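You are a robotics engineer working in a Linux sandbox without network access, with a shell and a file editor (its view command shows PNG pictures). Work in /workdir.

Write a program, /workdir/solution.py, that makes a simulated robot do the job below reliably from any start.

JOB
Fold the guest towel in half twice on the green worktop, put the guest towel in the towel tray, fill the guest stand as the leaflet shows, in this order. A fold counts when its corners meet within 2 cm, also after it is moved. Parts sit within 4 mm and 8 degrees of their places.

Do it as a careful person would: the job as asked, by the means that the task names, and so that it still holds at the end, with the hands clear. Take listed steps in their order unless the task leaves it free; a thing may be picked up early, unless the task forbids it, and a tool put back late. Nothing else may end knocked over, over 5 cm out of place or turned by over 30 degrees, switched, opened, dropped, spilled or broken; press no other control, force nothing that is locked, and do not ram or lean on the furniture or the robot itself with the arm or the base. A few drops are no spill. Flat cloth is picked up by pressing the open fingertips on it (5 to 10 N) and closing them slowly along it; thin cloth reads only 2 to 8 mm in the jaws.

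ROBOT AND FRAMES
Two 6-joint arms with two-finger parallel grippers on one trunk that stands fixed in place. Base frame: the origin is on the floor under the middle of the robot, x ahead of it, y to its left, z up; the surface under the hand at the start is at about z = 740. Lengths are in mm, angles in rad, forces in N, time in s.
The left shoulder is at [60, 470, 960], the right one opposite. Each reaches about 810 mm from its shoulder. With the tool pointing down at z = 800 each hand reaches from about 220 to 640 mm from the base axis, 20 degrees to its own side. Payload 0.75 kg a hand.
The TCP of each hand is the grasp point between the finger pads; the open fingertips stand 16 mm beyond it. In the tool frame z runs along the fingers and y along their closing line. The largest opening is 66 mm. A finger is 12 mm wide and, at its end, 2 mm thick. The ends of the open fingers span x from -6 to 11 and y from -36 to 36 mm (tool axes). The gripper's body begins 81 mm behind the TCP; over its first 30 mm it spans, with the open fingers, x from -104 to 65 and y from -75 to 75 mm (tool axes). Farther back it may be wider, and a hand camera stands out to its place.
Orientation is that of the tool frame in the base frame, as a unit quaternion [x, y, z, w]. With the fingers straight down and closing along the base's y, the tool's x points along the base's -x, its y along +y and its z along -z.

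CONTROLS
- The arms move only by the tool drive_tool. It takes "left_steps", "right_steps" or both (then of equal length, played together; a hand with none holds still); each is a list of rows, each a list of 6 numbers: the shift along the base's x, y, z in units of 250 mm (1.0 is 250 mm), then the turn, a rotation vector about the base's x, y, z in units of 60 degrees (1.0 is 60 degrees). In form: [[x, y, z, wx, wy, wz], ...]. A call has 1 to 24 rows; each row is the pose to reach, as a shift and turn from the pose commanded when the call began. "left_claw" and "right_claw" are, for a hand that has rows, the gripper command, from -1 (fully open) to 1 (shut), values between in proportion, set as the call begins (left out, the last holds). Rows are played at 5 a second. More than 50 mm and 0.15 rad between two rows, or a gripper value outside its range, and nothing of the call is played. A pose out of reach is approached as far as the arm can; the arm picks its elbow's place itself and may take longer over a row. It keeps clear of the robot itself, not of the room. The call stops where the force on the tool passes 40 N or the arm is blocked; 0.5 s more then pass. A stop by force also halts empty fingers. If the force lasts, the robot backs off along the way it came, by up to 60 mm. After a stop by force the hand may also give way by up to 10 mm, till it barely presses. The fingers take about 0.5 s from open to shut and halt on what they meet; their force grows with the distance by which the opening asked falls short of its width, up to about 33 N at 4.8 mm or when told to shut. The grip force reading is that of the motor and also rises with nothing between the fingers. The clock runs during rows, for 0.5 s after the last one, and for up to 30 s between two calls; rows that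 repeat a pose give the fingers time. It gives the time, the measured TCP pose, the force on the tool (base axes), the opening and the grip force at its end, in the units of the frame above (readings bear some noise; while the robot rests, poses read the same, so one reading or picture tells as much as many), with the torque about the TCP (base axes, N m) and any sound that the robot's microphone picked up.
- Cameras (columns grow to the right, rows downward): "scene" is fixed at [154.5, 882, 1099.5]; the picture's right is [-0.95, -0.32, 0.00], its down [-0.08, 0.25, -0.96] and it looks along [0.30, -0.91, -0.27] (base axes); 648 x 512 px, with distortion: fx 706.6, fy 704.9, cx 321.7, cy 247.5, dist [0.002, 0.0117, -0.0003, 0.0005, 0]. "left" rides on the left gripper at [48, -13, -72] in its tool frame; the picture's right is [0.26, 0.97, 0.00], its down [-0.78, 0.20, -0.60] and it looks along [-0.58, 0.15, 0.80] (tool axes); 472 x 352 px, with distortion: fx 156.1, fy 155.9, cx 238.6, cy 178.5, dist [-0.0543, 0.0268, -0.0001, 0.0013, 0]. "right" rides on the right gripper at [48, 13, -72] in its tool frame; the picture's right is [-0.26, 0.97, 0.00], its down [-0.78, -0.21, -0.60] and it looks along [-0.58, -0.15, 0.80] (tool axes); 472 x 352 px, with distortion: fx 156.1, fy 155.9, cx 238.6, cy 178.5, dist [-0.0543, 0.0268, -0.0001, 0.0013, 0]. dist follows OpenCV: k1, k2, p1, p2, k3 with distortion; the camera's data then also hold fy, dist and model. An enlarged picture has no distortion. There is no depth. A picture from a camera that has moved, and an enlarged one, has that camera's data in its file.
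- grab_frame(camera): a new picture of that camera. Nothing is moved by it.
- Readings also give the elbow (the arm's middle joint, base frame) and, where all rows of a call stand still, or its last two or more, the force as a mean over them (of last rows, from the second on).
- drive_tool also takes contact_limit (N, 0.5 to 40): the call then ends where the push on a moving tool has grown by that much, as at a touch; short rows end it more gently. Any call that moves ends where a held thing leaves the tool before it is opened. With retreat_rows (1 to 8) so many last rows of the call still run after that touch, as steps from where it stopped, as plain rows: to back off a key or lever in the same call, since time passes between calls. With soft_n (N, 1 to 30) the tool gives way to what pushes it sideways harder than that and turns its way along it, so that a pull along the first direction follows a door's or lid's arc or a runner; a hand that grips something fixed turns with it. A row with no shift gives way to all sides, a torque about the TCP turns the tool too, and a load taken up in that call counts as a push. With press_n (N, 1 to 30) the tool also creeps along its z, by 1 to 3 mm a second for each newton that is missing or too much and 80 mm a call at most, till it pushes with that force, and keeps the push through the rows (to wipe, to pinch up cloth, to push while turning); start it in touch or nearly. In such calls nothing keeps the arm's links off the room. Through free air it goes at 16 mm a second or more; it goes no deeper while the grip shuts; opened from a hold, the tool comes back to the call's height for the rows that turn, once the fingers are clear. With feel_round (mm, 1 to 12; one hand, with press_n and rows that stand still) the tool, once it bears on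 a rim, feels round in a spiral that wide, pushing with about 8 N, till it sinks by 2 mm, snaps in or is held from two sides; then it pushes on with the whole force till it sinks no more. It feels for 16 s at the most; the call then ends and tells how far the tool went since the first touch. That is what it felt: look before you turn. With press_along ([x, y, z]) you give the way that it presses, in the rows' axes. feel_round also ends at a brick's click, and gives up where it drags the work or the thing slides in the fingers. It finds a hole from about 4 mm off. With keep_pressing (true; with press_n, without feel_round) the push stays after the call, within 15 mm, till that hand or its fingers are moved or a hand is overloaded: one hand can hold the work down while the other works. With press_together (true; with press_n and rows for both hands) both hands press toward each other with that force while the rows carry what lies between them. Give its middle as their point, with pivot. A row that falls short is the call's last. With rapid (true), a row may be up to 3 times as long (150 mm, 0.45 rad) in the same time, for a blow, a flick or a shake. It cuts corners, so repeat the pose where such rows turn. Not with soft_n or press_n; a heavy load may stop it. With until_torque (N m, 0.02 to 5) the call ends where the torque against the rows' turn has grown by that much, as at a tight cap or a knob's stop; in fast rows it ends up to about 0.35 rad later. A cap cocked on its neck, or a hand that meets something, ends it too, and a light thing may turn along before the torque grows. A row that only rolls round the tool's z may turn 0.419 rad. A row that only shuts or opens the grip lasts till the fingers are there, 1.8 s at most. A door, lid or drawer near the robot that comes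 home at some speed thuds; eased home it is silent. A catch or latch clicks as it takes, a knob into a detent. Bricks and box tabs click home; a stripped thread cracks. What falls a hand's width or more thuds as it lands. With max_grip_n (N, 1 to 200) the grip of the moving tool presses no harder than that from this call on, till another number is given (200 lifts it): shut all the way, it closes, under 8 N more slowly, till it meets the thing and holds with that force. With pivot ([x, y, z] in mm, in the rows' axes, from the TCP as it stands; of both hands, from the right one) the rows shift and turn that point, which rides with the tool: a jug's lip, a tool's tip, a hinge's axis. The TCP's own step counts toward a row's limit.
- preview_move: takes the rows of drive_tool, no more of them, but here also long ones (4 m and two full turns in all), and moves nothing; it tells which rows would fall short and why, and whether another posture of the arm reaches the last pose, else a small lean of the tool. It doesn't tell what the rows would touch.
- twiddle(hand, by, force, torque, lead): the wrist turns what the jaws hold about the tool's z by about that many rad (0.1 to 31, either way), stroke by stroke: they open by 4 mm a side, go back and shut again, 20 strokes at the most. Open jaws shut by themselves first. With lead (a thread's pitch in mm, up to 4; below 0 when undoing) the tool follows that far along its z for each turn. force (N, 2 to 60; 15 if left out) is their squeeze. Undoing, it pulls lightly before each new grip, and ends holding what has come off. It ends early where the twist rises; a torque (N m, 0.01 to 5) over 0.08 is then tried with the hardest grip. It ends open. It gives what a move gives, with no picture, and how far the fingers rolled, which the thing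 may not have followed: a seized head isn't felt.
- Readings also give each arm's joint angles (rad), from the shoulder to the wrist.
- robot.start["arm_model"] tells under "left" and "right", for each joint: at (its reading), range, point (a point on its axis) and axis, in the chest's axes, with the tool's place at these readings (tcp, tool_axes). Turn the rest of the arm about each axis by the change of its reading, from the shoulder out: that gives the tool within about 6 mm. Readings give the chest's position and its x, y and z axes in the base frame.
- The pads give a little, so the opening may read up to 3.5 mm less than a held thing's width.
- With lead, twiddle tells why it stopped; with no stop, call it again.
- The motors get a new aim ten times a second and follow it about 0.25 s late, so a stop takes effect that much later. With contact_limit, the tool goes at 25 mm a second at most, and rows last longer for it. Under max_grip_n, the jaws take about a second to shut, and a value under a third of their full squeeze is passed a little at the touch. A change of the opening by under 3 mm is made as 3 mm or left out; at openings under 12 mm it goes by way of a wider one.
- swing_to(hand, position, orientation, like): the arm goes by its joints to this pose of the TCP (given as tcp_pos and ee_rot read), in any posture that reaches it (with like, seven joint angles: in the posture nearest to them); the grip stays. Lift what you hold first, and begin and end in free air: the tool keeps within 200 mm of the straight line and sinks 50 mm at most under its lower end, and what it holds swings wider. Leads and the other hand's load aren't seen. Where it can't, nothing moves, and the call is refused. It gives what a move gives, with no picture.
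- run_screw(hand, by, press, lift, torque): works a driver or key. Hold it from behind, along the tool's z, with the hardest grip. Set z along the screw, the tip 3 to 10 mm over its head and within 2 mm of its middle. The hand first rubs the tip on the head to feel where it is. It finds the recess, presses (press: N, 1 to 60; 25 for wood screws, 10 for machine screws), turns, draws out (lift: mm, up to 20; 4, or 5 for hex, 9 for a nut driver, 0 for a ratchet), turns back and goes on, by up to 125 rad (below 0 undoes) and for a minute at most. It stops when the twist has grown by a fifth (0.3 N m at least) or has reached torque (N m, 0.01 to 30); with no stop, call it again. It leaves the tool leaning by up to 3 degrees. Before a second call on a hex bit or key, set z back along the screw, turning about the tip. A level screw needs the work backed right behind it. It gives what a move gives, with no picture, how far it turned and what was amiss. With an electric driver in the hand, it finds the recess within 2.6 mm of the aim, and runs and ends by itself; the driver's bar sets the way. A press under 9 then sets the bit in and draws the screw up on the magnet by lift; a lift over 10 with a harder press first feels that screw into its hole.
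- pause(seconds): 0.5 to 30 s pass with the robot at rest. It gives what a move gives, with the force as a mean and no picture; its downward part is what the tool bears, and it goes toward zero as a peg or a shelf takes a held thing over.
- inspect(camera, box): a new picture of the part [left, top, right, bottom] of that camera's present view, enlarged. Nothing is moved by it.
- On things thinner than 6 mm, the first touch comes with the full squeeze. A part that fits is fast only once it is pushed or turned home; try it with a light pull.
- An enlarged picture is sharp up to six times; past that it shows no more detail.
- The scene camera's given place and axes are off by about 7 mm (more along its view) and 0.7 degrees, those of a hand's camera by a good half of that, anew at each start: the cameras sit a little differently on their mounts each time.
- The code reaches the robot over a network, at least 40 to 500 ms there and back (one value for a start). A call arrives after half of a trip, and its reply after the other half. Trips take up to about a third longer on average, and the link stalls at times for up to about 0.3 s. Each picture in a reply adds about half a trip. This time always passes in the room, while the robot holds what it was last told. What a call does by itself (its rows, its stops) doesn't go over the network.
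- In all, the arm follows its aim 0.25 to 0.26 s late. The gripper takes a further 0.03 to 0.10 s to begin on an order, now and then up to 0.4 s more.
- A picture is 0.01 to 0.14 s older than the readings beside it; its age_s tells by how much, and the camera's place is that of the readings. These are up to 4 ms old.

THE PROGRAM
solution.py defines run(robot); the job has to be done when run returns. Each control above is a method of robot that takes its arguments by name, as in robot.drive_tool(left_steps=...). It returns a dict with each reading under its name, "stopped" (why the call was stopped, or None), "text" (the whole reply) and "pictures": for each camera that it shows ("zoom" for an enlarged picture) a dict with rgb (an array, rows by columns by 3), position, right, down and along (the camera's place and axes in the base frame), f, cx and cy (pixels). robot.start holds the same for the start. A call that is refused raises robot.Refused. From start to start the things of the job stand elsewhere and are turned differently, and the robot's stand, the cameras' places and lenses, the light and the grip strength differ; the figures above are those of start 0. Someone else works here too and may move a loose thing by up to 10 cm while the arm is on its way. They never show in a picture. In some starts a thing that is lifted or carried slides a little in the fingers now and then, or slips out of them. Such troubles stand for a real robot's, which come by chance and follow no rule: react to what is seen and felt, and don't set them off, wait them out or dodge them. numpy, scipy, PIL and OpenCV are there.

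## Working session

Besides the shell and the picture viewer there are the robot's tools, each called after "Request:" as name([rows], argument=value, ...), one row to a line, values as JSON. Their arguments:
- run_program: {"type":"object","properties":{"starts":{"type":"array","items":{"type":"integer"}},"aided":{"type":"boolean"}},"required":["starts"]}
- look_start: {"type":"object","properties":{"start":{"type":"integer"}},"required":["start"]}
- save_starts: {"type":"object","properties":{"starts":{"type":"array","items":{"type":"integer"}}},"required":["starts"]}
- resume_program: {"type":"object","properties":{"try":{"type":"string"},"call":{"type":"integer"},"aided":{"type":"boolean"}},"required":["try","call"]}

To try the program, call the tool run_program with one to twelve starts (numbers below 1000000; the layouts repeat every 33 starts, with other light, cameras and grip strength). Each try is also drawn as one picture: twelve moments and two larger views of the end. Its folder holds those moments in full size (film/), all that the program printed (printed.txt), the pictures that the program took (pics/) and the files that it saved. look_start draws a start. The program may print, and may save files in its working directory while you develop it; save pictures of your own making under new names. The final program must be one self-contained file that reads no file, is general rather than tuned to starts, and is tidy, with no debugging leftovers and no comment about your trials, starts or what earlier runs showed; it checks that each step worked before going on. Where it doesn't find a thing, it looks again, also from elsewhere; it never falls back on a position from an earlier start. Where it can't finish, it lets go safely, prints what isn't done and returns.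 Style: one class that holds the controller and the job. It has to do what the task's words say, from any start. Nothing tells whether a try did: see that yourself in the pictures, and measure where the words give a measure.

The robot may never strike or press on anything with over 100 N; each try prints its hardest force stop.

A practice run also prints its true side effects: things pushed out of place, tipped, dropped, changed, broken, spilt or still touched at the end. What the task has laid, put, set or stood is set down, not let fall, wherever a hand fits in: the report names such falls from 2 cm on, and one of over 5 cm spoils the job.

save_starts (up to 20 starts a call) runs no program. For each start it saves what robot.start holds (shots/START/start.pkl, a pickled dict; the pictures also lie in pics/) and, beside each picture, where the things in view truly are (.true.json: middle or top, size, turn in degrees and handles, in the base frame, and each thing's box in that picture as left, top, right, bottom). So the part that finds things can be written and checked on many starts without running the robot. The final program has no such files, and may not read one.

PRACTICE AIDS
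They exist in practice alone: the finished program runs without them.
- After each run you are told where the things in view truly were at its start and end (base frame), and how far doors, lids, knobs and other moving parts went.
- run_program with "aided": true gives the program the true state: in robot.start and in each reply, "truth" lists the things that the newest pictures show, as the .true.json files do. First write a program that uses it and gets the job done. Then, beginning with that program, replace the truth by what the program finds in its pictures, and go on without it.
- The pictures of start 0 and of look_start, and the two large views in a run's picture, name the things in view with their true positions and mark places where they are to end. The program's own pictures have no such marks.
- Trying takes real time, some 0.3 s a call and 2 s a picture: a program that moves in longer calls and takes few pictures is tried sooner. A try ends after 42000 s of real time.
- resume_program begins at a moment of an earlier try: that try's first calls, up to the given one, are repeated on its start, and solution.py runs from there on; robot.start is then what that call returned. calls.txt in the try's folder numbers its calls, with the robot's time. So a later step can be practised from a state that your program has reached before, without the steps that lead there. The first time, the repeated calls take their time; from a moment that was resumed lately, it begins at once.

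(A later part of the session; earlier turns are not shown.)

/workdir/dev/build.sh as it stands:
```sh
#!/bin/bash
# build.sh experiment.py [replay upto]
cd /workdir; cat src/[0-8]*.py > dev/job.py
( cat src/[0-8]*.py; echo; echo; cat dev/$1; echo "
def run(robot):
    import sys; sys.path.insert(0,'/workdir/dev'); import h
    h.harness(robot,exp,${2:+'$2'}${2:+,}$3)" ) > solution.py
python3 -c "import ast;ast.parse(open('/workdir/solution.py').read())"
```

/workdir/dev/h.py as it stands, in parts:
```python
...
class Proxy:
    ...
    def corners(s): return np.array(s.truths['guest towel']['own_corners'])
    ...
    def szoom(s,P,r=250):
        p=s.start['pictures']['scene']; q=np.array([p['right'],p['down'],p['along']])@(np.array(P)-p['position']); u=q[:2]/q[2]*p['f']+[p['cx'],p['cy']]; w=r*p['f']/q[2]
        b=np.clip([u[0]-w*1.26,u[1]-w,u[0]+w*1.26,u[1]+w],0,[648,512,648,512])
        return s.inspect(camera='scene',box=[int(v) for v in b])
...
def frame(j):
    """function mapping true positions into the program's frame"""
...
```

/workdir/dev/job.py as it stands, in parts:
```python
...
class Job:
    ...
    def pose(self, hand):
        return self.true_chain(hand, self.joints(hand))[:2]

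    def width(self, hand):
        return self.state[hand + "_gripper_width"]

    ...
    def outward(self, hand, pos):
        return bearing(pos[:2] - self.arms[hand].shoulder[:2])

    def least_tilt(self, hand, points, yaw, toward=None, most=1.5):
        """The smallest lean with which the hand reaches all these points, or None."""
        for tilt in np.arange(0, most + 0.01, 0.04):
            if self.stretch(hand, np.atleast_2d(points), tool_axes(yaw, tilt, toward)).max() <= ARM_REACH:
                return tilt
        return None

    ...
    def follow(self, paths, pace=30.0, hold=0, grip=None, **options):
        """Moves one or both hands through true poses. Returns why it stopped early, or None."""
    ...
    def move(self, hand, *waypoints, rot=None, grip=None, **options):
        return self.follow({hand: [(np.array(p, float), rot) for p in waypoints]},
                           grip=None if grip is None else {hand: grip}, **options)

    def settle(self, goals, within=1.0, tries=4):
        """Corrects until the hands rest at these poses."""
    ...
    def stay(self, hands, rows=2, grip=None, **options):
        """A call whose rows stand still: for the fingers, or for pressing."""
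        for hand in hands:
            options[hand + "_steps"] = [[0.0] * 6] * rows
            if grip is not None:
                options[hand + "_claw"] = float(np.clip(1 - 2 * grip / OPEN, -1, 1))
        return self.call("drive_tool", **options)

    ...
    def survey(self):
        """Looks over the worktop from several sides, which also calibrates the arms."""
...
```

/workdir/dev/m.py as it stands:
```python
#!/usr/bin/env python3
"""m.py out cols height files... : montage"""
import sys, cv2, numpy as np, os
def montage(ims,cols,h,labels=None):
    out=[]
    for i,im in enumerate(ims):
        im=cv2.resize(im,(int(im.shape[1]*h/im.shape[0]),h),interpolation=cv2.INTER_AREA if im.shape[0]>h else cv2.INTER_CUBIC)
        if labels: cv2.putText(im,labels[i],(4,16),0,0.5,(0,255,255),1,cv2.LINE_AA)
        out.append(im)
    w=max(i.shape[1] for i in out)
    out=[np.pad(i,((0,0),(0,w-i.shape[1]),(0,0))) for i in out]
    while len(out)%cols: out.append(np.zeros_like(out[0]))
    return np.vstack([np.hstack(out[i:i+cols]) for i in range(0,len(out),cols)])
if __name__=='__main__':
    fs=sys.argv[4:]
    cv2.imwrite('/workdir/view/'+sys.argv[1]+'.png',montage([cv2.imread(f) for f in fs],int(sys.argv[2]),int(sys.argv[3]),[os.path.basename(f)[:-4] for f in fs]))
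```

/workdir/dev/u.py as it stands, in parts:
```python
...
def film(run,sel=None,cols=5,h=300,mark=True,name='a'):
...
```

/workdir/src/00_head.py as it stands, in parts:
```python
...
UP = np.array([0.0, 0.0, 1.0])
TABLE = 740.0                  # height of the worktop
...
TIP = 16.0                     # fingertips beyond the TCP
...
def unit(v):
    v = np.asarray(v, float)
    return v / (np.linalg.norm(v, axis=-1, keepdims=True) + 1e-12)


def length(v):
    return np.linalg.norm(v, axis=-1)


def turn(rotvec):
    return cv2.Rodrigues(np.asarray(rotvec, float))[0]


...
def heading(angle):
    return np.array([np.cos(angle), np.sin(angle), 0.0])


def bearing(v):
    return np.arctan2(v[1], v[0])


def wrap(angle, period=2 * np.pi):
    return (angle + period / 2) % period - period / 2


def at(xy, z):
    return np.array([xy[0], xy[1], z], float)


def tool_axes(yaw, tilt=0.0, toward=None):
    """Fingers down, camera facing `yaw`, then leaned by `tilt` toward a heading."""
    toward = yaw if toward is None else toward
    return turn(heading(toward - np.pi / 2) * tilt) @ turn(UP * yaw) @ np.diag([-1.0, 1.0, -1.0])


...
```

```bash
cd /workdir; for s in 0 3 26 10; do echo == $s; cut -c1-170 runs/009_start$s/out.txt | grep -v "close 28\|towel \["; done; cd dev; python3 -c "
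from u import *
film(['9_0','9_3'],lambda q:q['i']>22,6,240,True)"
```

```text
== 0
across yaw-bis 0.0
[23 t34 r68] above tilt 0.00 ('press', 7, (28, 14, 0)) [-0.6 -0.7 12.9]
  pressed [1.7 1.8 3. ] [-1.5, -0.8, 12.9]
  close 14 [1.  2.9 3.1] [-9.3, -2.9, 11.8] 14.5 6.5 41.3
  close 0 [0.8 3.8 3.2] [-7.6, -0.9, 11.4] 4.1 4.0 47.4
  lifted w 1.8 corners in tool [[-18.0, -17.0, 54.0]]
across yaw-bis 2.5444437451708134e-14
[37 t57 r162] above tilt 0.00 ('pos', 6, (28, 14, 0)) [-0.5  0.2 13.8]
  pressed [3.7 2.4 3.1] [-13.8, -3.0, 17.1]
  close 14 [4.8 6.2 3.4] [-9.9, -1.4, 13.5] 14.5 5.6 62.5
  close 0 [5.  5.9 3.4] [-4.9, -0.4, 15.0] 8.5 11.4 68.5
  lifted w 2.3 corners in tool [[-18.0, -22.0, 50.0]]
along yaw-bis -89.99999999999999
[54 t86 r262] above tilt 0.00 ('press', 7, (0,)) [-0.5  1.4 12.3]
  pressed [ 2.6 -3.7  2.7] [3.4, 0.8, 13.2]
  close 0 [ 3.8 -3.5  2.5] [-2.6, -1.5, 11.1] 6.9 7.8 96.5
  lifted w 6.4 corners in tool [[4.0, -3.0, 18.0]]
along yaw-bis 89.99999999999997
[66 t106 r334] above tilt 0.00 ('pos', 6, (0,)) [ 0.5  0.3 13.3]
  pressed [ 0.4 -2.5  0.8] [-2.0, -1.0, 12.3]
  close 0 [-0.1 -4.9  0.9] [-7.4, -2.6, 11.8] 0.0 21.7 111.0
  lifted w 0.0 corners in tool [[2.0, -34.0, 54.0]]
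[75 t118 r368] end
== 3
across yaw-bis 0.0
[22 t34 r47] above tilt 0.00 ('press', 7, (28, 14, 0)) [ 1.  -0.5 13.4]
  pressed [2.1 1.1 2.4] [-6.5, -6.1, 10.2]
  close 14 [1.7 3.6 2.3] [-1.4, -0.2, 12.1] 15.5 5.1 41.0
  close 0 [1.6 3.8 2.5] [-11.1, -6.7, 10.7] 6.6 6.3 47.1
  lifted w 3.6 corners in tool [[-20.0, -5.0, 10.0]]
across yaw-bis 0.0
[38 t60 r145] above tilt 0.00 ('pos', 6, (28, 14, 0)) [-0.5  0.  12.8]
  pressed [4.7 1.9 4. ] [-13.3, -7.4, 12.3]
  close 14 [6.7 4.2 4.2] [-7.7, -4.4, 10.0] 14.5 1.7 66.6
  close 0 [6.5 4.5 4.2] [-6.8, -3.3, 10.1] 6.1 4.0 72.8
  lifted w 3.6 corners in tool [[-15.0, 1.0, 6.0]]
along yaw-bis 89.99999999999997
[53 t88 r255] above tilt 0.00 ('press', 7, (0,)) [-1.3 -0.3 13.4]
  pressed [ 1.1 -1.6  2.9] [-1.2, -0.8, 11.1]
  close 0 [ 2.3 -1.1  2.7] [-8.7, -4.6, 11.0] 3.7 33.0 95.8
  lifted w 3.7 corners in tool [[7.0, -8.0, 29.0]]
along yaw-bis -90.0
[69 t111 r318] above tilt 0.00 ('pos', 6, (0,)) [ 0.9 -0.3 14.3]
  pressed [0.7 0.1 2.9] [0.1, 0.1, 12.4]
  close 0 [ 1.6 -0.5  2.6] [-1.1, 0.1, 10.5] 6.5 6.2 120.1
  lifted w 3.4 corners in tool [[1.0, -11.0, 27.0]]
[75 t123 r352] end
== 26
across yaw-bis 0.0
[28 t31 r52] above tilt 0.12 ('press', 7, (28, 14, 0)) [ 0.8 -0.1 12.7]
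  pressed [1.9 0.5 1.1] [-12.4, -10.3, 11.7]
  close 14 [1.7 4.2 0.8] [-0.5, 0.3, 10.7] 13.8 0.6 36.6
  close 0 [1.4 4.5 1. ] [1.9, 3.5, 10.4] 5.1 8.0 42.4
  STOP 37 stopped in row 4 (right hand): the held thing left the tool; the commanded pose is now the measured one
  lifted w 0.0 corners in tool [[-11.0, -17.0, 54.0]]
across yaw-bis 0.0
[43 t51 r130] above tilt 0.12 ('pos', 6, (28, 14, 0)) [ 0.5 -0.5 13.1]
  pressed [0.3 1.7 2.2] [-13.8, -10.6, 8.9]
  close 14 [1.3 3.9 2.2] [-1.1, -0.4, 6.6] 13.8 0.0 55.6
  close 0 [1.3 4.3 0.8] [6.8, 4.5, 8.5] 1.6 32.5 56.8
  lifted w 1.6 corners in tool [[0.0, -30.0, 56.0]]
along yaw-bis -89.99999999999996
[60 t71 r176] above tilt 0.00 ('press', 7, (0,)) [-0.4 -0.1 13. ]
  pressed [ 4.6 -4.5 -2.3] [-8.2, -5.3, 11.7]
  close 0 [ 4.6 -7.7 -1.9] [-0.5, -1.9, 11.2] 1.9 33.2 75.9
  lifted w 1.6 corners in tool [[0.0, -3.0, 15.0]]
along yaw-bis -90.0
[76 t88 r210] above tilt 0.00 ('pos', 6, (0,)) [-0.2  3.4 11.7]
  pressed [ 1.6 -2.7 -0.8] [-5.8, -3.1, 4.9]
  close 0 [ 1.6 -5.2 -1.4] [0.7, 0.6, 7.3] 1.6 33.1 91.2
  lifted w 1.6 corners in tool [[0.0, -3.0, 15.0]]
[82 t93 r231] end
== 10
across yaw-bis 2.5444437451708134e-14
[25 t32 r67] above tilt 0.00 ('press', 7, (28, 14, 0)) [-1.8  0.2 12.5]
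  pressed [2.4 1.1 3.6] [-15.8, -5.2, 11.0]
  close 14 [3.3 3.9 3.7] [-16.0, -4.4, 10.7] 14.4 0.5 38.2
  close 0 [3.2 3.7 2.2] [-9.5, -2.0, 9.6] 5.2 4.4 44.0
  STOP 34 stopped in row 4 (right hand): the held thing left the tool; the commanded pose is now the measured one
  lifted w 0.0 corners in tool [[-23.0, -4.0, 48.0]]
across yaw-bis 0.0
[42 t56 r150] above tilt 0.00 ('pos', 6, (28, 14, 0)) [-0.2 -0.2 14.9]
  pressed [3.7 2.3 4.6] [-1.1, -1.4, 9.5]
  close 14 [3.2 3.2 4.6] [-2.8, -0.1, 8.2] 15.2 3.3 60.7
  close 0 [3.2 3.8 4.5] [-2.1, 0.1, 9.4] 1.9 26.8 62.1
  lifted w 1.9 corners in tool [[-13.0, -25.0, 56.0]]
along yaw-bis -89.99999999999999
[55 t73 r192] above tilt 0.00 ('press', 7, (0,)) [-0.7  0.6 13.5]
  pressed [ 3.4 -3.4  1.7] [-12.2, -4.7, 10.8]
  close 0 [ 5.4 -6.   1.7] [4.4, 1.7, 10.9] 2.2 25.4 78.7
  lifted w 2.2 corners in tool [[2.0, -1.0, 29.0]]
along yaw-bis 89.99999999999997
[69 t90 r236] above tilt 0.00 ('pos', 6, (0,)) [ 0.7  1.1 13.7]
  pressed [ 1.4 -1.   1.5] [-7.7, -1.2, 10.4]
  close 0 [-0.  -3.4  2. ] [-8.4, -2.3, 10.4] 2.2 25.9 92.8
  lifted w 2.2 corners in tool [[-0.0, -6.0, 27.0]]
[75 t95 r251] end
```

View /workdir/view/a.png

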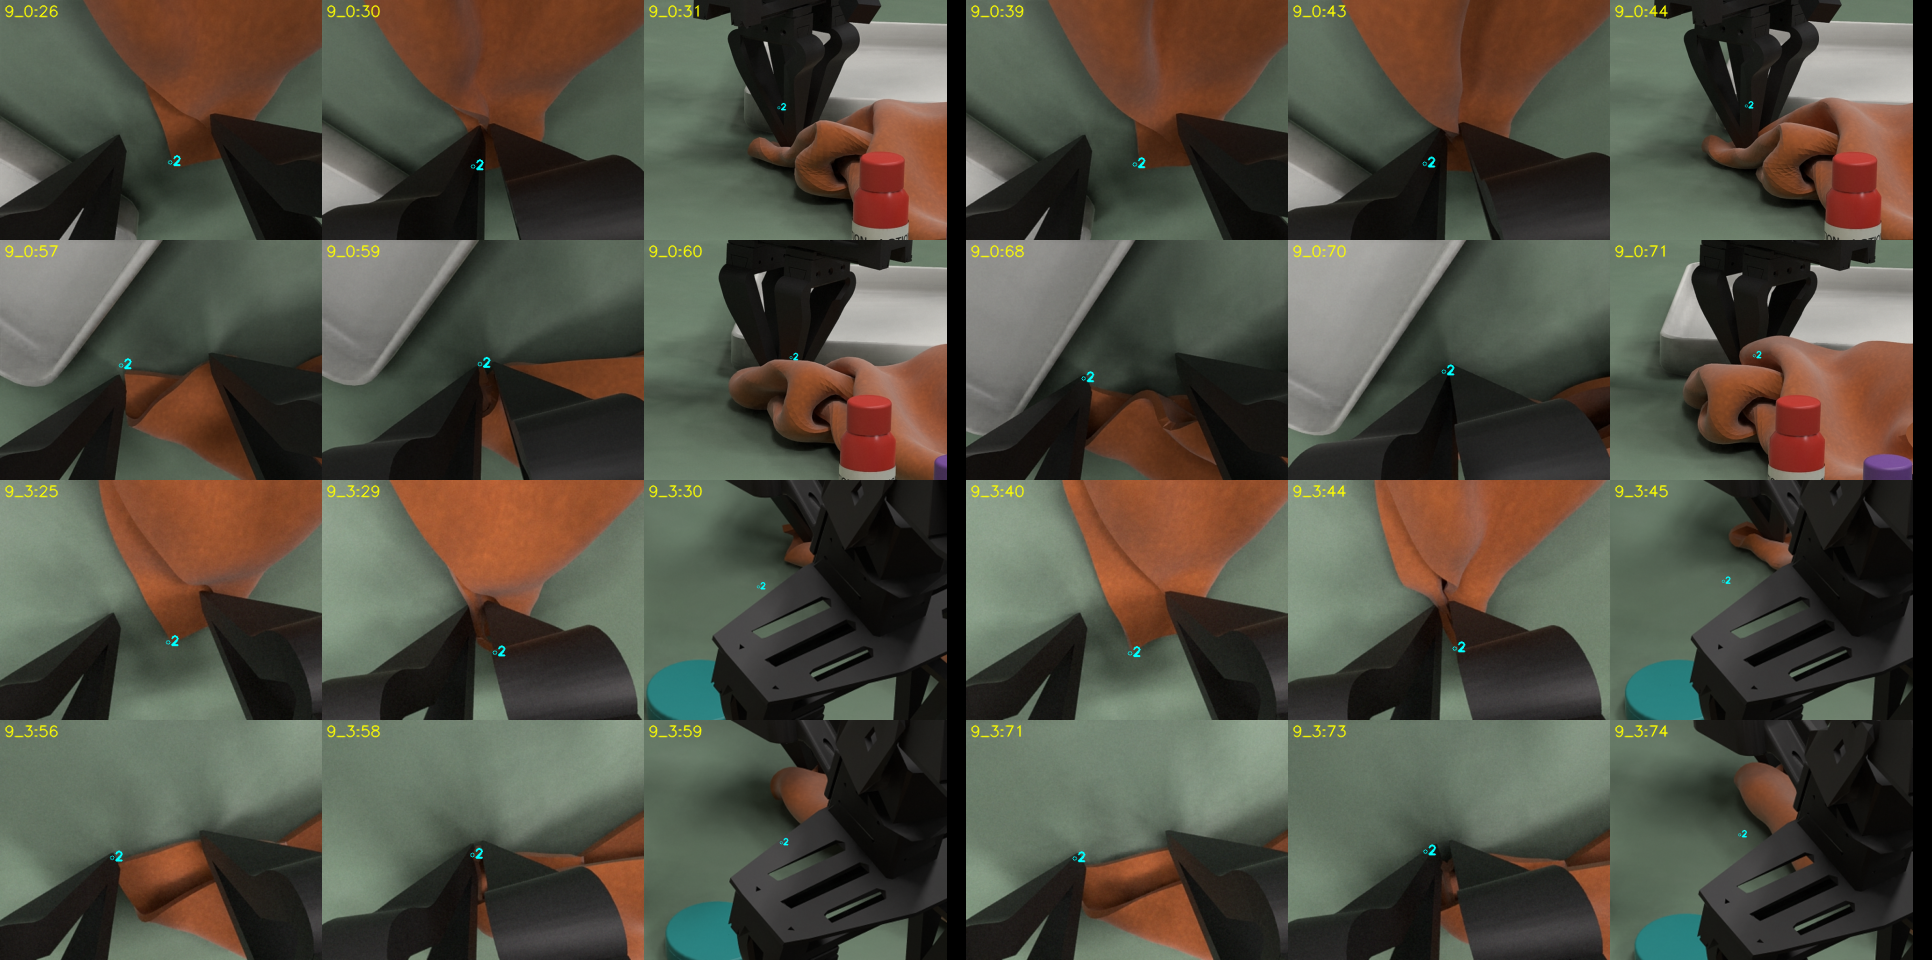

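```bash
cd /workdir && cat > dev/tl.py <<'E'
def st(j,h,tag=''):
    p,R=j.pose(h); print(j.robot.tag(),tag,h,p,'F',j.state[h+'_contact_force'],'w',j.width(h),j.state[h+'_gripper_force'])
def lean(j,h,p,yaw=None,mn=0):
    o=j.outward(h,p); yaw=o if yaw is None else yaw
    t=j.least_tilt(h,p,yaw,o)
    return tool_axes(yaw,max(mn,1.2 if t is None else t),o)
def intool(j,h,r=90):
    return {k:((c-j.pose(h)[0])@j.pose(h)[1]).round(0).tolist() for k,c in enumerate(j.F(j.robot.corners())) if length(c-j.pose(h)[0])<r}
def pinch(j,h,p,yaw,opening=44,zoom=False):
    x=j.robot; p=at(p,TABLE)
    t=j.least_tilt(h,p+UP*60,yaw); R=tool_axes(yaw,t)
    tcp=p-TIP*R[:,2]+UP*6*np.sin(t)
    j.follow({h:[(tcp+UP*90,lean(j,h,tcp+UP*90,yaw,t)),(tcp+UP*35,R)]},grip={h:opening}); 
    j.move(h,tcp+UP*14,rot=R,hold=1); j.settle({h:(tcp+UP*14,R)},1.5); 
    rel=lambda:(j.pose(h)[0]-tcp)@turn(UP*yaw)
    j.move(h,tcp+UP*4,rot=R,hold=1,pace=5)
    opt=dict(press_n=7,press_along=[0,0,-1]); j.stay([h],7,**opt); a=rel()
    if zoom: x.inspect(camera=h,box=[120,60,356,236])
    j.stay([h],2,grip=0,**opt); b=rel()
    j.move(h,tcp+UP*50,rot=R,hold=1,pace=15); 
    print(x.tag(),'pinch tilt %.2f'%t,a,b,'w',j.width(h),intool(j,h))
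    return j.width(h)>0.8
def first(j):
    x=j.robot
    for k in range(3):
        c=j.F(x.corners()); b=unit(at(unit(c[1]-c[2])+unit(c[3]-c[2])*2,0)); p=c[2]+b*27; o=j.outward('right',p)
        yaw=o+wrap(bearing(b)+np.pi/2-o,np.pi)
        if j.least_tilt('right',at(p,800),yaw,most=0.6) is None: yaw=o+np.clip(yaw-o,-.6,.6); p=p+b*5
        if pinch(j,'right',p,yaw): return yaw
E
cat dev/tl.py > dev/t3.py; cat >> dev/t3.py <<'E'
def exp(x):
    import h as H
    j=Job(x); j.survey(); j.F=H.frame(j); c=j.F(x.tw())
    j.move('left',[250,300,1020],rot=tool_axes(-0.5,0.3),pace=45)
    yaw=first(j); mid=c.mean(0); top=at(mid,1215); o=j.outward('right',top)
    j.follow({'right':[(at(c[2]*.7+mid*.3,860),lean(j,'right',at(c[2],860),yaw)),(at(mid,1050),lean(j,'right',at(mid,1050),o,0.6)),(top,tool_axes(o,1.3))]},hold=3)
    ol=j.outward('left',top); 
    for da in (0,0.8,-0.8):
        j.move('right',top,rot=tool_axes(o+da,1.3),hold=6)
        if da==0: j.move('left',at(top-heading(ol)*230,1010),rot=tool_axes(ol,1.1),grip=66,hold=2)
        x.grab_frame(camera='left'); x.szoom(at(top,1000),260)
        P=j.pose('right')[0]; print(x.tag(),'hang',da,((j.F(x.corners())-P)@turn(UP*(o+da))).round(0).tolist(),'left sees from',np.degrees(ol-o-da).round())
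E
dev/build.sh t3.py
```

```text
(no output)
```

Request:
run_program(starts=[3,26,2,30], aided=true)

```text
start 3: the program ran to its end; ended at 73 s after 39 calls; force stops 0; side effects: guest towel is still touched; picture: runs/010_start3/film.png
truly, at the start (base frame, mm): guest towel middle [350.0, -191.0, 764.0], its own corners [[278.0, -198.0, 743.0], [363.0, -255.0, 743.0], [498.0, -218.0, 743.0], [274.0, -187.0, 797.0]], 23% lying open; green worktop top [558.0, -110.0, 740.0], turned -88.0 degrees; cotton pot middle [273.0, 176.0, 761.0], turned 0.0 degrees; guest tumbler middle [331.0, 344.0, 776.0], turned -80.0 degrees; wrapped guest soap middle [564.0, -67.0, 754.0], turned -83.0 degrees; blue miniature middle [498.0, 38.0, 777.0], turned -5.0 degrees; yellow miniature middle [381.0, 426.0, 777.0], turned -95.0 degrees; red miniature middle [387.0, 219.0, 777.0], turned 82.0 degrees; purple miniature middle [293.0, 43.0, 777.0], turned 64.0 degrees; pot lid middle [272.0, -59.0, 747.0], turned 155.0 degrees; tumbler cover middle [476.0, -47.0, 747.0], turned -95.0 degrees; guest stand middle [485.0, 232.0, 751.0], turned -88.0 degrees
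truly, at the end (base frame, mm): guest towel middle [377.0, -206.0, 996.0], its own corners [[370.0, -201.0, 766.0], [464.0, -202.0, 878.0], [378.0, -227.0, 1206.0], [348.0, -273.0, 1002.0]], 10% lying open; green worktop top [558.0, -110.0, 740.0], turned -88.0 degrees; cotton pot middle [273.0, 176.0, 761.0], turned 0.0 degrees; guest tumbler middle [331.0, 344.0, 776.0], turned -80.0 degrees; wrapped guest soap middle [564.0, -67.0, 754.0], turned -83.0 degrees; blue miniature middle [498.0, 38.0, 777.0], turned -5.0 degrees; yellow miniature middle [381.0, 426.0, 777.0], turned -95.0 degrees; red miniature middle [387.0, 219.0, 777.0], turned 82.0 degrees; purple miniature middle [293.0, 43.0, 777.0], turned 64.0 degrees; pot lid middle [272.0, -59.0, 747.0], turned 155.0 degrees; tumbler cover middle [476.0, -47.0, 747.0], turned -95.0 degrees; guest stand middle [485.0, 232.0, 751.0], turned -88.0 degrees

start 26: the program ran to its end; ended at 67 s after 49 calls; force stops 0; side effects: guest towel is still touched; picture: runs/010_start26/film.png
truly, at the start (base frame, mm): guest towel middle [439.0, -75.0, 763.0], its own corners [[365.0, -78.0, 743.0], [445.0, -143.0, 743.0], [572.0, -131.0, 743.0], [358.0, -71.0, 789.0]], 24% lying open; green worktop top [619.0, -27.0, 740.0], turned -90.0 degrees; towel tray top [525.0, -449.0, 744.0], turned -115.0 degrees; cotton pot middle [380.0, 329.0, 761.0], turned 121.0 degrees; guest tumbler middle [321.0, 441.0, 776.0], turned 13.0 degrees; wrapped guest soap middle [306.0, 125.0, 754.0], turned 5.0 degrees; blue miniature middle [459.0, 252.0, 777.0], turned 17.0 degrees; yellow miniature middle [471.0, 111.0, 777.0], turned -98.0 degrees; red miniature middle [568.0, 473.0, 777.0], turned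 -111.0 degrees; purple miniature middle [635.0, 154.0, 777.0], turned 58.0 degrees; pot lid middle [579.0, 43.0, 747.0], turned -33.0 degrees; tumbler cover middle [392.0, 126.0, 747.0], turned -57.0 degrees; guest stand middle [559.0, 318.0, 751.0], turned -90.0 degrees; leaflet middle [855.0, 158.0, 873.0], turned -94.0 degrees
truly, at the end (base frame, mm): guest towel middle [465.0, -102.0, 986.0], its own corners [[484.0, -103.0, 756.0], [390.0, -149.0, 872.0], [458.0, -116.0, 1212.0], [480.0, -28.0, 984.0]], 9% lying open; green worktop top [619.0, -27.0, 740.0], turned -90.0 degrees; towel tray top [525.0, -449.0, 744.0], turned -115.0 degrees; cotton pot middle [380.0, 329.0, 761.0], turned 121.0 degrees; guest tumbler middle [321.0, 441.0, 776.0], turned 13.0 degrees; wrapped guest soap middle [306.0, 125.0, 754.0], turned 5.0 degrees; blue miniature middle [459.0, 252.0, 777.0], turned 17.0 degrees; yellow miniature middle [471.0, 111.0, 777.0], turned -98.0 degrees; red miniature middle [568.0, 473.0, 777.0], turned -111.0 degrees; purple miniature middle [635.0, 154.0, 777.0], turned 58.0 degrees; pot lid middle [579.0, 43.0, 747.0], turned -33.0 degrees; tumbler cover middle [392.0, 126.0, 747.0], turned -57.0 degrees; guest stand middle [559.0, 318.0, 751.0], turned -90.0 degrees

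start 2: the program ran to its end; ended at 73 s after 44 calls; force stops 0; side effects: guest towel is still touched; picture: runs/010_start2/film.png
truly, at the start (base frame, mm): guest towel middle [461.0, -57.0, 763.0], its own corners [[373.0, -38.0, 743.0], [450.0, -124.0, 743.0], [573.0, -151.0, 743.0], [384.0, -25.0, 770.0]], 24% lying open; green worktop top [620.0, -25.0, 740.0], turned -95.0 degrees; cotton pot middle [507.0, 516.0, 761.0], turned -97.0 degrees; guest tumbler middle [439.0, 387.0, 776.0], turned 172.0 degrees; wrapped guest soap middle [489.0, 176.0, 754.0], turned -27.0 degrees; blue miniature middle [361.0, 386.0, 777.0], turned -118.0 degrees; yellow miniature middle [453.0, 458.0, 777.0], turned 13.0 degrees; red miniature middle [432.0, 164.0, 777.0], turned 4.0 degrees; purple miniature middle [371.0, 38.0, 777.0], turned -26.0 degrees; pot lid middle [351.0, 284.0, 747.0], turned 122.0 degrees; tumbler cover middle [325.0, 139.0, 747.0], turned -111.0 degrees; guest stand middle [586.0, 324.0, 751.0], turned -95.0 degrees
truly, at the end (base frame, mm): guest towel middle [469.0, -74.0, 983.0], its own corners [[472.0, -84.0, 752.0], [393.0, -111.0, 869.0], [468.0, -92.0, 1208.0], [421.0, -37.0, 981.0]], 8% lying open; green worktop top [620.0, -25.0, 740.0], turned -95.0 degrees; towel tray top [550.0, -430.0, 744.0], turned -68.0 degrees; cotton pot middle [507.0, 516.0, 761.0], turned -97.0 degrees; guest tumbler middle [439.0, 387.0, 776.0], turned 172.0 degrees; wrapped guest soap middle [489.0, 176.0, 754.0], turned -27.0 degrees; blue miniature middle [361.0, 386.0, 777.0], turned -118.0 degrees; yellow miniature middle [453.0, 458.0, 777.0], turned 13.0 degrees; red miniature middle [432.0, 164.0, 777.0], turned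 4.0 degrees; purple miniature middle [371.0, 38.0, 777.0], turned -26.0 degrees; pot lid middle [351.0, 284.0, 747.0], turned 122.0 degrees; tumbler cover middle [325.0, 139.0, 747.0], turned -111.0 degrees; guest stand middle [586.0, 324.0, 751.0], turned -95.0 degrees

start 30: the program ran to its end; ended at 94 s after 61 calls; force stops 0; side effects: none; picture: runs/010_start30/film.png
truly, at the start (base frame, mm): guest towel middle [491.0, -161.0, 765.0], its own corners [[405.0, -172.0, 743.0], [499.0, -225.0, 743.0], [629.0, -200.0, 743.0], [415.0, -169.0, 800.0]], 23% lying open; green worktop top [591.0, -87.0, 740.0], turned -83.0 degrees; towel tray top [558.0, -392.0, 744.0], turned -101.0 degrees; cotton pot middle [327.0, 422.0, 761.0], turned 61.0 degrees; guest tumbler middle [273.0, 120.0, 776.0], turned 103.0 degrees; wrapped guest soap middle [469.0, 446.0, 754.0], turned 82.0 degrees; blue miniature middle [264.0, 344.0, 777.0], turned 14.0 degrees; yellow miniature middle [312.0, 55.0, 777.0], turned 124.0 degrees; red miniature middle [548.0, -23.0, 777.0], turned 139.0 degrees; purple miniature middle [324.0, 188.0, 777.0], turned -102.0 degrees; pot lid middle [441.0, 59.0, 747.0], turned -53.0 degrees; tumbler cover middle [324.0, 266.0, 747.0], turned 107.0 degrees; guest stand middle [490.0, 249.0, 751.0], turned -83.0 degrees; leaflet middle [699.0, 232.0, 873.0], turned -78.0 degrees
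truly, at the end (base frame, mm): guest towel middle [496.0, -169.0, 767.0], its own corners [[483.0, -174.0, 743.0], [523.0, -259.0, 745.0], [447.0, -113.0, 788.0], [440.0, -118.0, 757.0]], 17% lying open; green worktop top [591.0, -87.0, 740.0], turned -83.0 degrees; towel tray top [558.0, -392.0, 744.0], turned -101.0 degrees; cotton pot middle [327.0, 422.0, 761.0], turned 61.0 degrees; guest tumbler middle [273.0, 120.0, 776.0], turned 103.0 degrees; wrapped guest soap middle [469.0, 446.0, 754.0], turned 82.0 degrees; blue miniature middle [264.0, 344.0, 777.0], turned 14.0 degrees; yellow miniature middle [312.0, 55.0, 777.0], turned 124.0 degrees; red miniature middle [548.0, -23.0, 777.0], turned 139.0 degrees; purple miniature middle [324.0, 188.0, 777.0], turned -102.0 degrees; pot lid middle [441.0, 59.0, 747.0], turned -53.0 degrees; tumbler cover middle [324.0, 266.0, 747.0], turned 107.0 degrees; guest stand middle [490.0, 249.0, 751.0], turned -83.0 degrees; leaflet middle [699.0, 232.0, 873.0], turned -78.0 degrees
```

```bash
cd /workdir; for s in 3 26 2 30; do echo == $s; cut -c1-190 runs/010_start$s/out.txt | grep -v "towel \["; done; cd dev; python3 -c "
from u import *
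film(['10_3','10_26','10_2'],lambda q:q['i']>28 and not (q['cam']=='right'),6,250,True)"
```

```text
== 3
[26 t48 r94] pinch tilt 0.00 [ 1.8 -1.4  2.4] [ 2.5 -1.5  2.3] w 5.4 {2: [7.0, -8.0, 29.0]}
[32 t60 r146] hang 0 [[20.0, 15.0, -450.0], [110.0, 2.0, -338.0], [23.0, -12.0, -11.0], [-17.0, -54.0, -214.0]] left sees from -108.0
[35 t65 r165] hang 0.8 [[14.0, 12.0, -449.0], [104.0, 15.0, -338.0], [21.0, -11.0, -10.0], [-18.0, -57.0, -214.0]] left sees from -154.0
[39 t72 r199] hang -0.8 [[18.0, 12.0, -450.0], [107.0, 27.0, -339.0], [27.0, -11.0, -10.0], [1.0, -61.0, -213.0]] left sees from -62.0
[39 t72 r199] end
== 26
[36 t47 r98] pinch tilt 0.12 [ 0.6  1.1 -5.2] [ 1.4 -1.8 -5.2] w 2.2 {2: [-1.0, -10.0, 22.0]}
[42 t57 r141] hang 0 [[47.0, 4.0, -457.0], [-37.0, -47.0, -342.0], [21.0, -13.0, -13.0], [40.0, 81.0, -222.0]] left sees from -101.0
[45 t61 r156] hang 0.8 [[49.0, 1.0, -454.0], [-46.0, -28.0, -338.0], [21.0, -13.0, -9.0], [62.0, 74.0, -219.0]] left sees from -147.0
[49 t66 r179] hang -0.8 [[46.0, 5.0, -459.0], [-45.0, -48.0, -341.0], [22.0, -11.0, -2.0], [41.0, 79.0, -230.0]] left sees from -55.0
[49 t66 r179] end
== 2
  STOP 25 stopped in row 4 (right hand): the held thing left the tool; the commanded pose is now the measured one
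[25 t39 r77] pinch tilt 0.08 [ 1.1  0.1 -2. ] [ 1.9 -2.4 -1.9] w 0.0 {2: [0.0, -23.0, 48.0]}
[31 t53 r116] pinch tilt 0.08 [ 4.  -2.3 -1.6] [ 5.1 -6.4 -1.8] w 2.3 {2: [2.0, -5.0, 25.0]}
[37 t63 r160] hang 0 [[28.0, -5.0, -459.0], [-41.0, -37.0, -347.0], [21.0, -11.0, -14.0], [-29.0, 30.0, -224.0]] left sees from -101.0
[40 t67 r177] hang 0.8 [[23.0, -9.0, -459.0], [-50.0, -39.0, -343.0], [21.0, -11.0, -12.0], [-29.0, 32.0, -222.0]] left sees from -146.0
[44 t73 r201] hang -0.8 [[26.0, -0.0, -459.0], [-55.0, -24.0, -342.0], [23.0, -10.0, -3.0], [-24.0, 44.0, -230.0]] left sees from -55.0
[44 t73 r201] end
== 30
  STOP 43 stopped in row 4 (right hand): the held thing left the tool; the commanded pose is now the measured one
[43 t59 r114] pinch tilt 0.28 [-1.8 -2.4  2.5] [-0.9 -1.3  2.5] w 0.0 {2: [7.0, -25.0, 50.0]}
[49 t74 r164] pinch tilt 0.28 [ 0.1 -0.1  2.5] [0.9 1.  2.1] w 3.1 {2: [4.0, -8.0, 31.0]}
[55 t86 r219] hang 0 [[37.0, 0.0, -463.0], [-48.0, -51.0, -346.0], [20.0, -13.0, -11.0], [8.0, 73.0, -229.0]] left sees from -90.0
[58 t90 r236] hang 0.8 [[39.0, -4.0, -464.0], [-50.0, -58.0, -344.0], [15.0, -16.0, -7.0], [27.0, 75.0, -238.0]] left sees from -136.0
  STOP 59 stopped in row 7 (right hand): the held thing left the tool; the commanded pose is now the measured one
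[61 t94 r249] hang -0.8 [[-7.0, 16.0, -471.0], [51.0, -58.0, -469.0], [-55.0, 68.0, -426.0], [-61.0, 61.0, -457.0]] left sees from -44.0
[61 t94 r249] end
```

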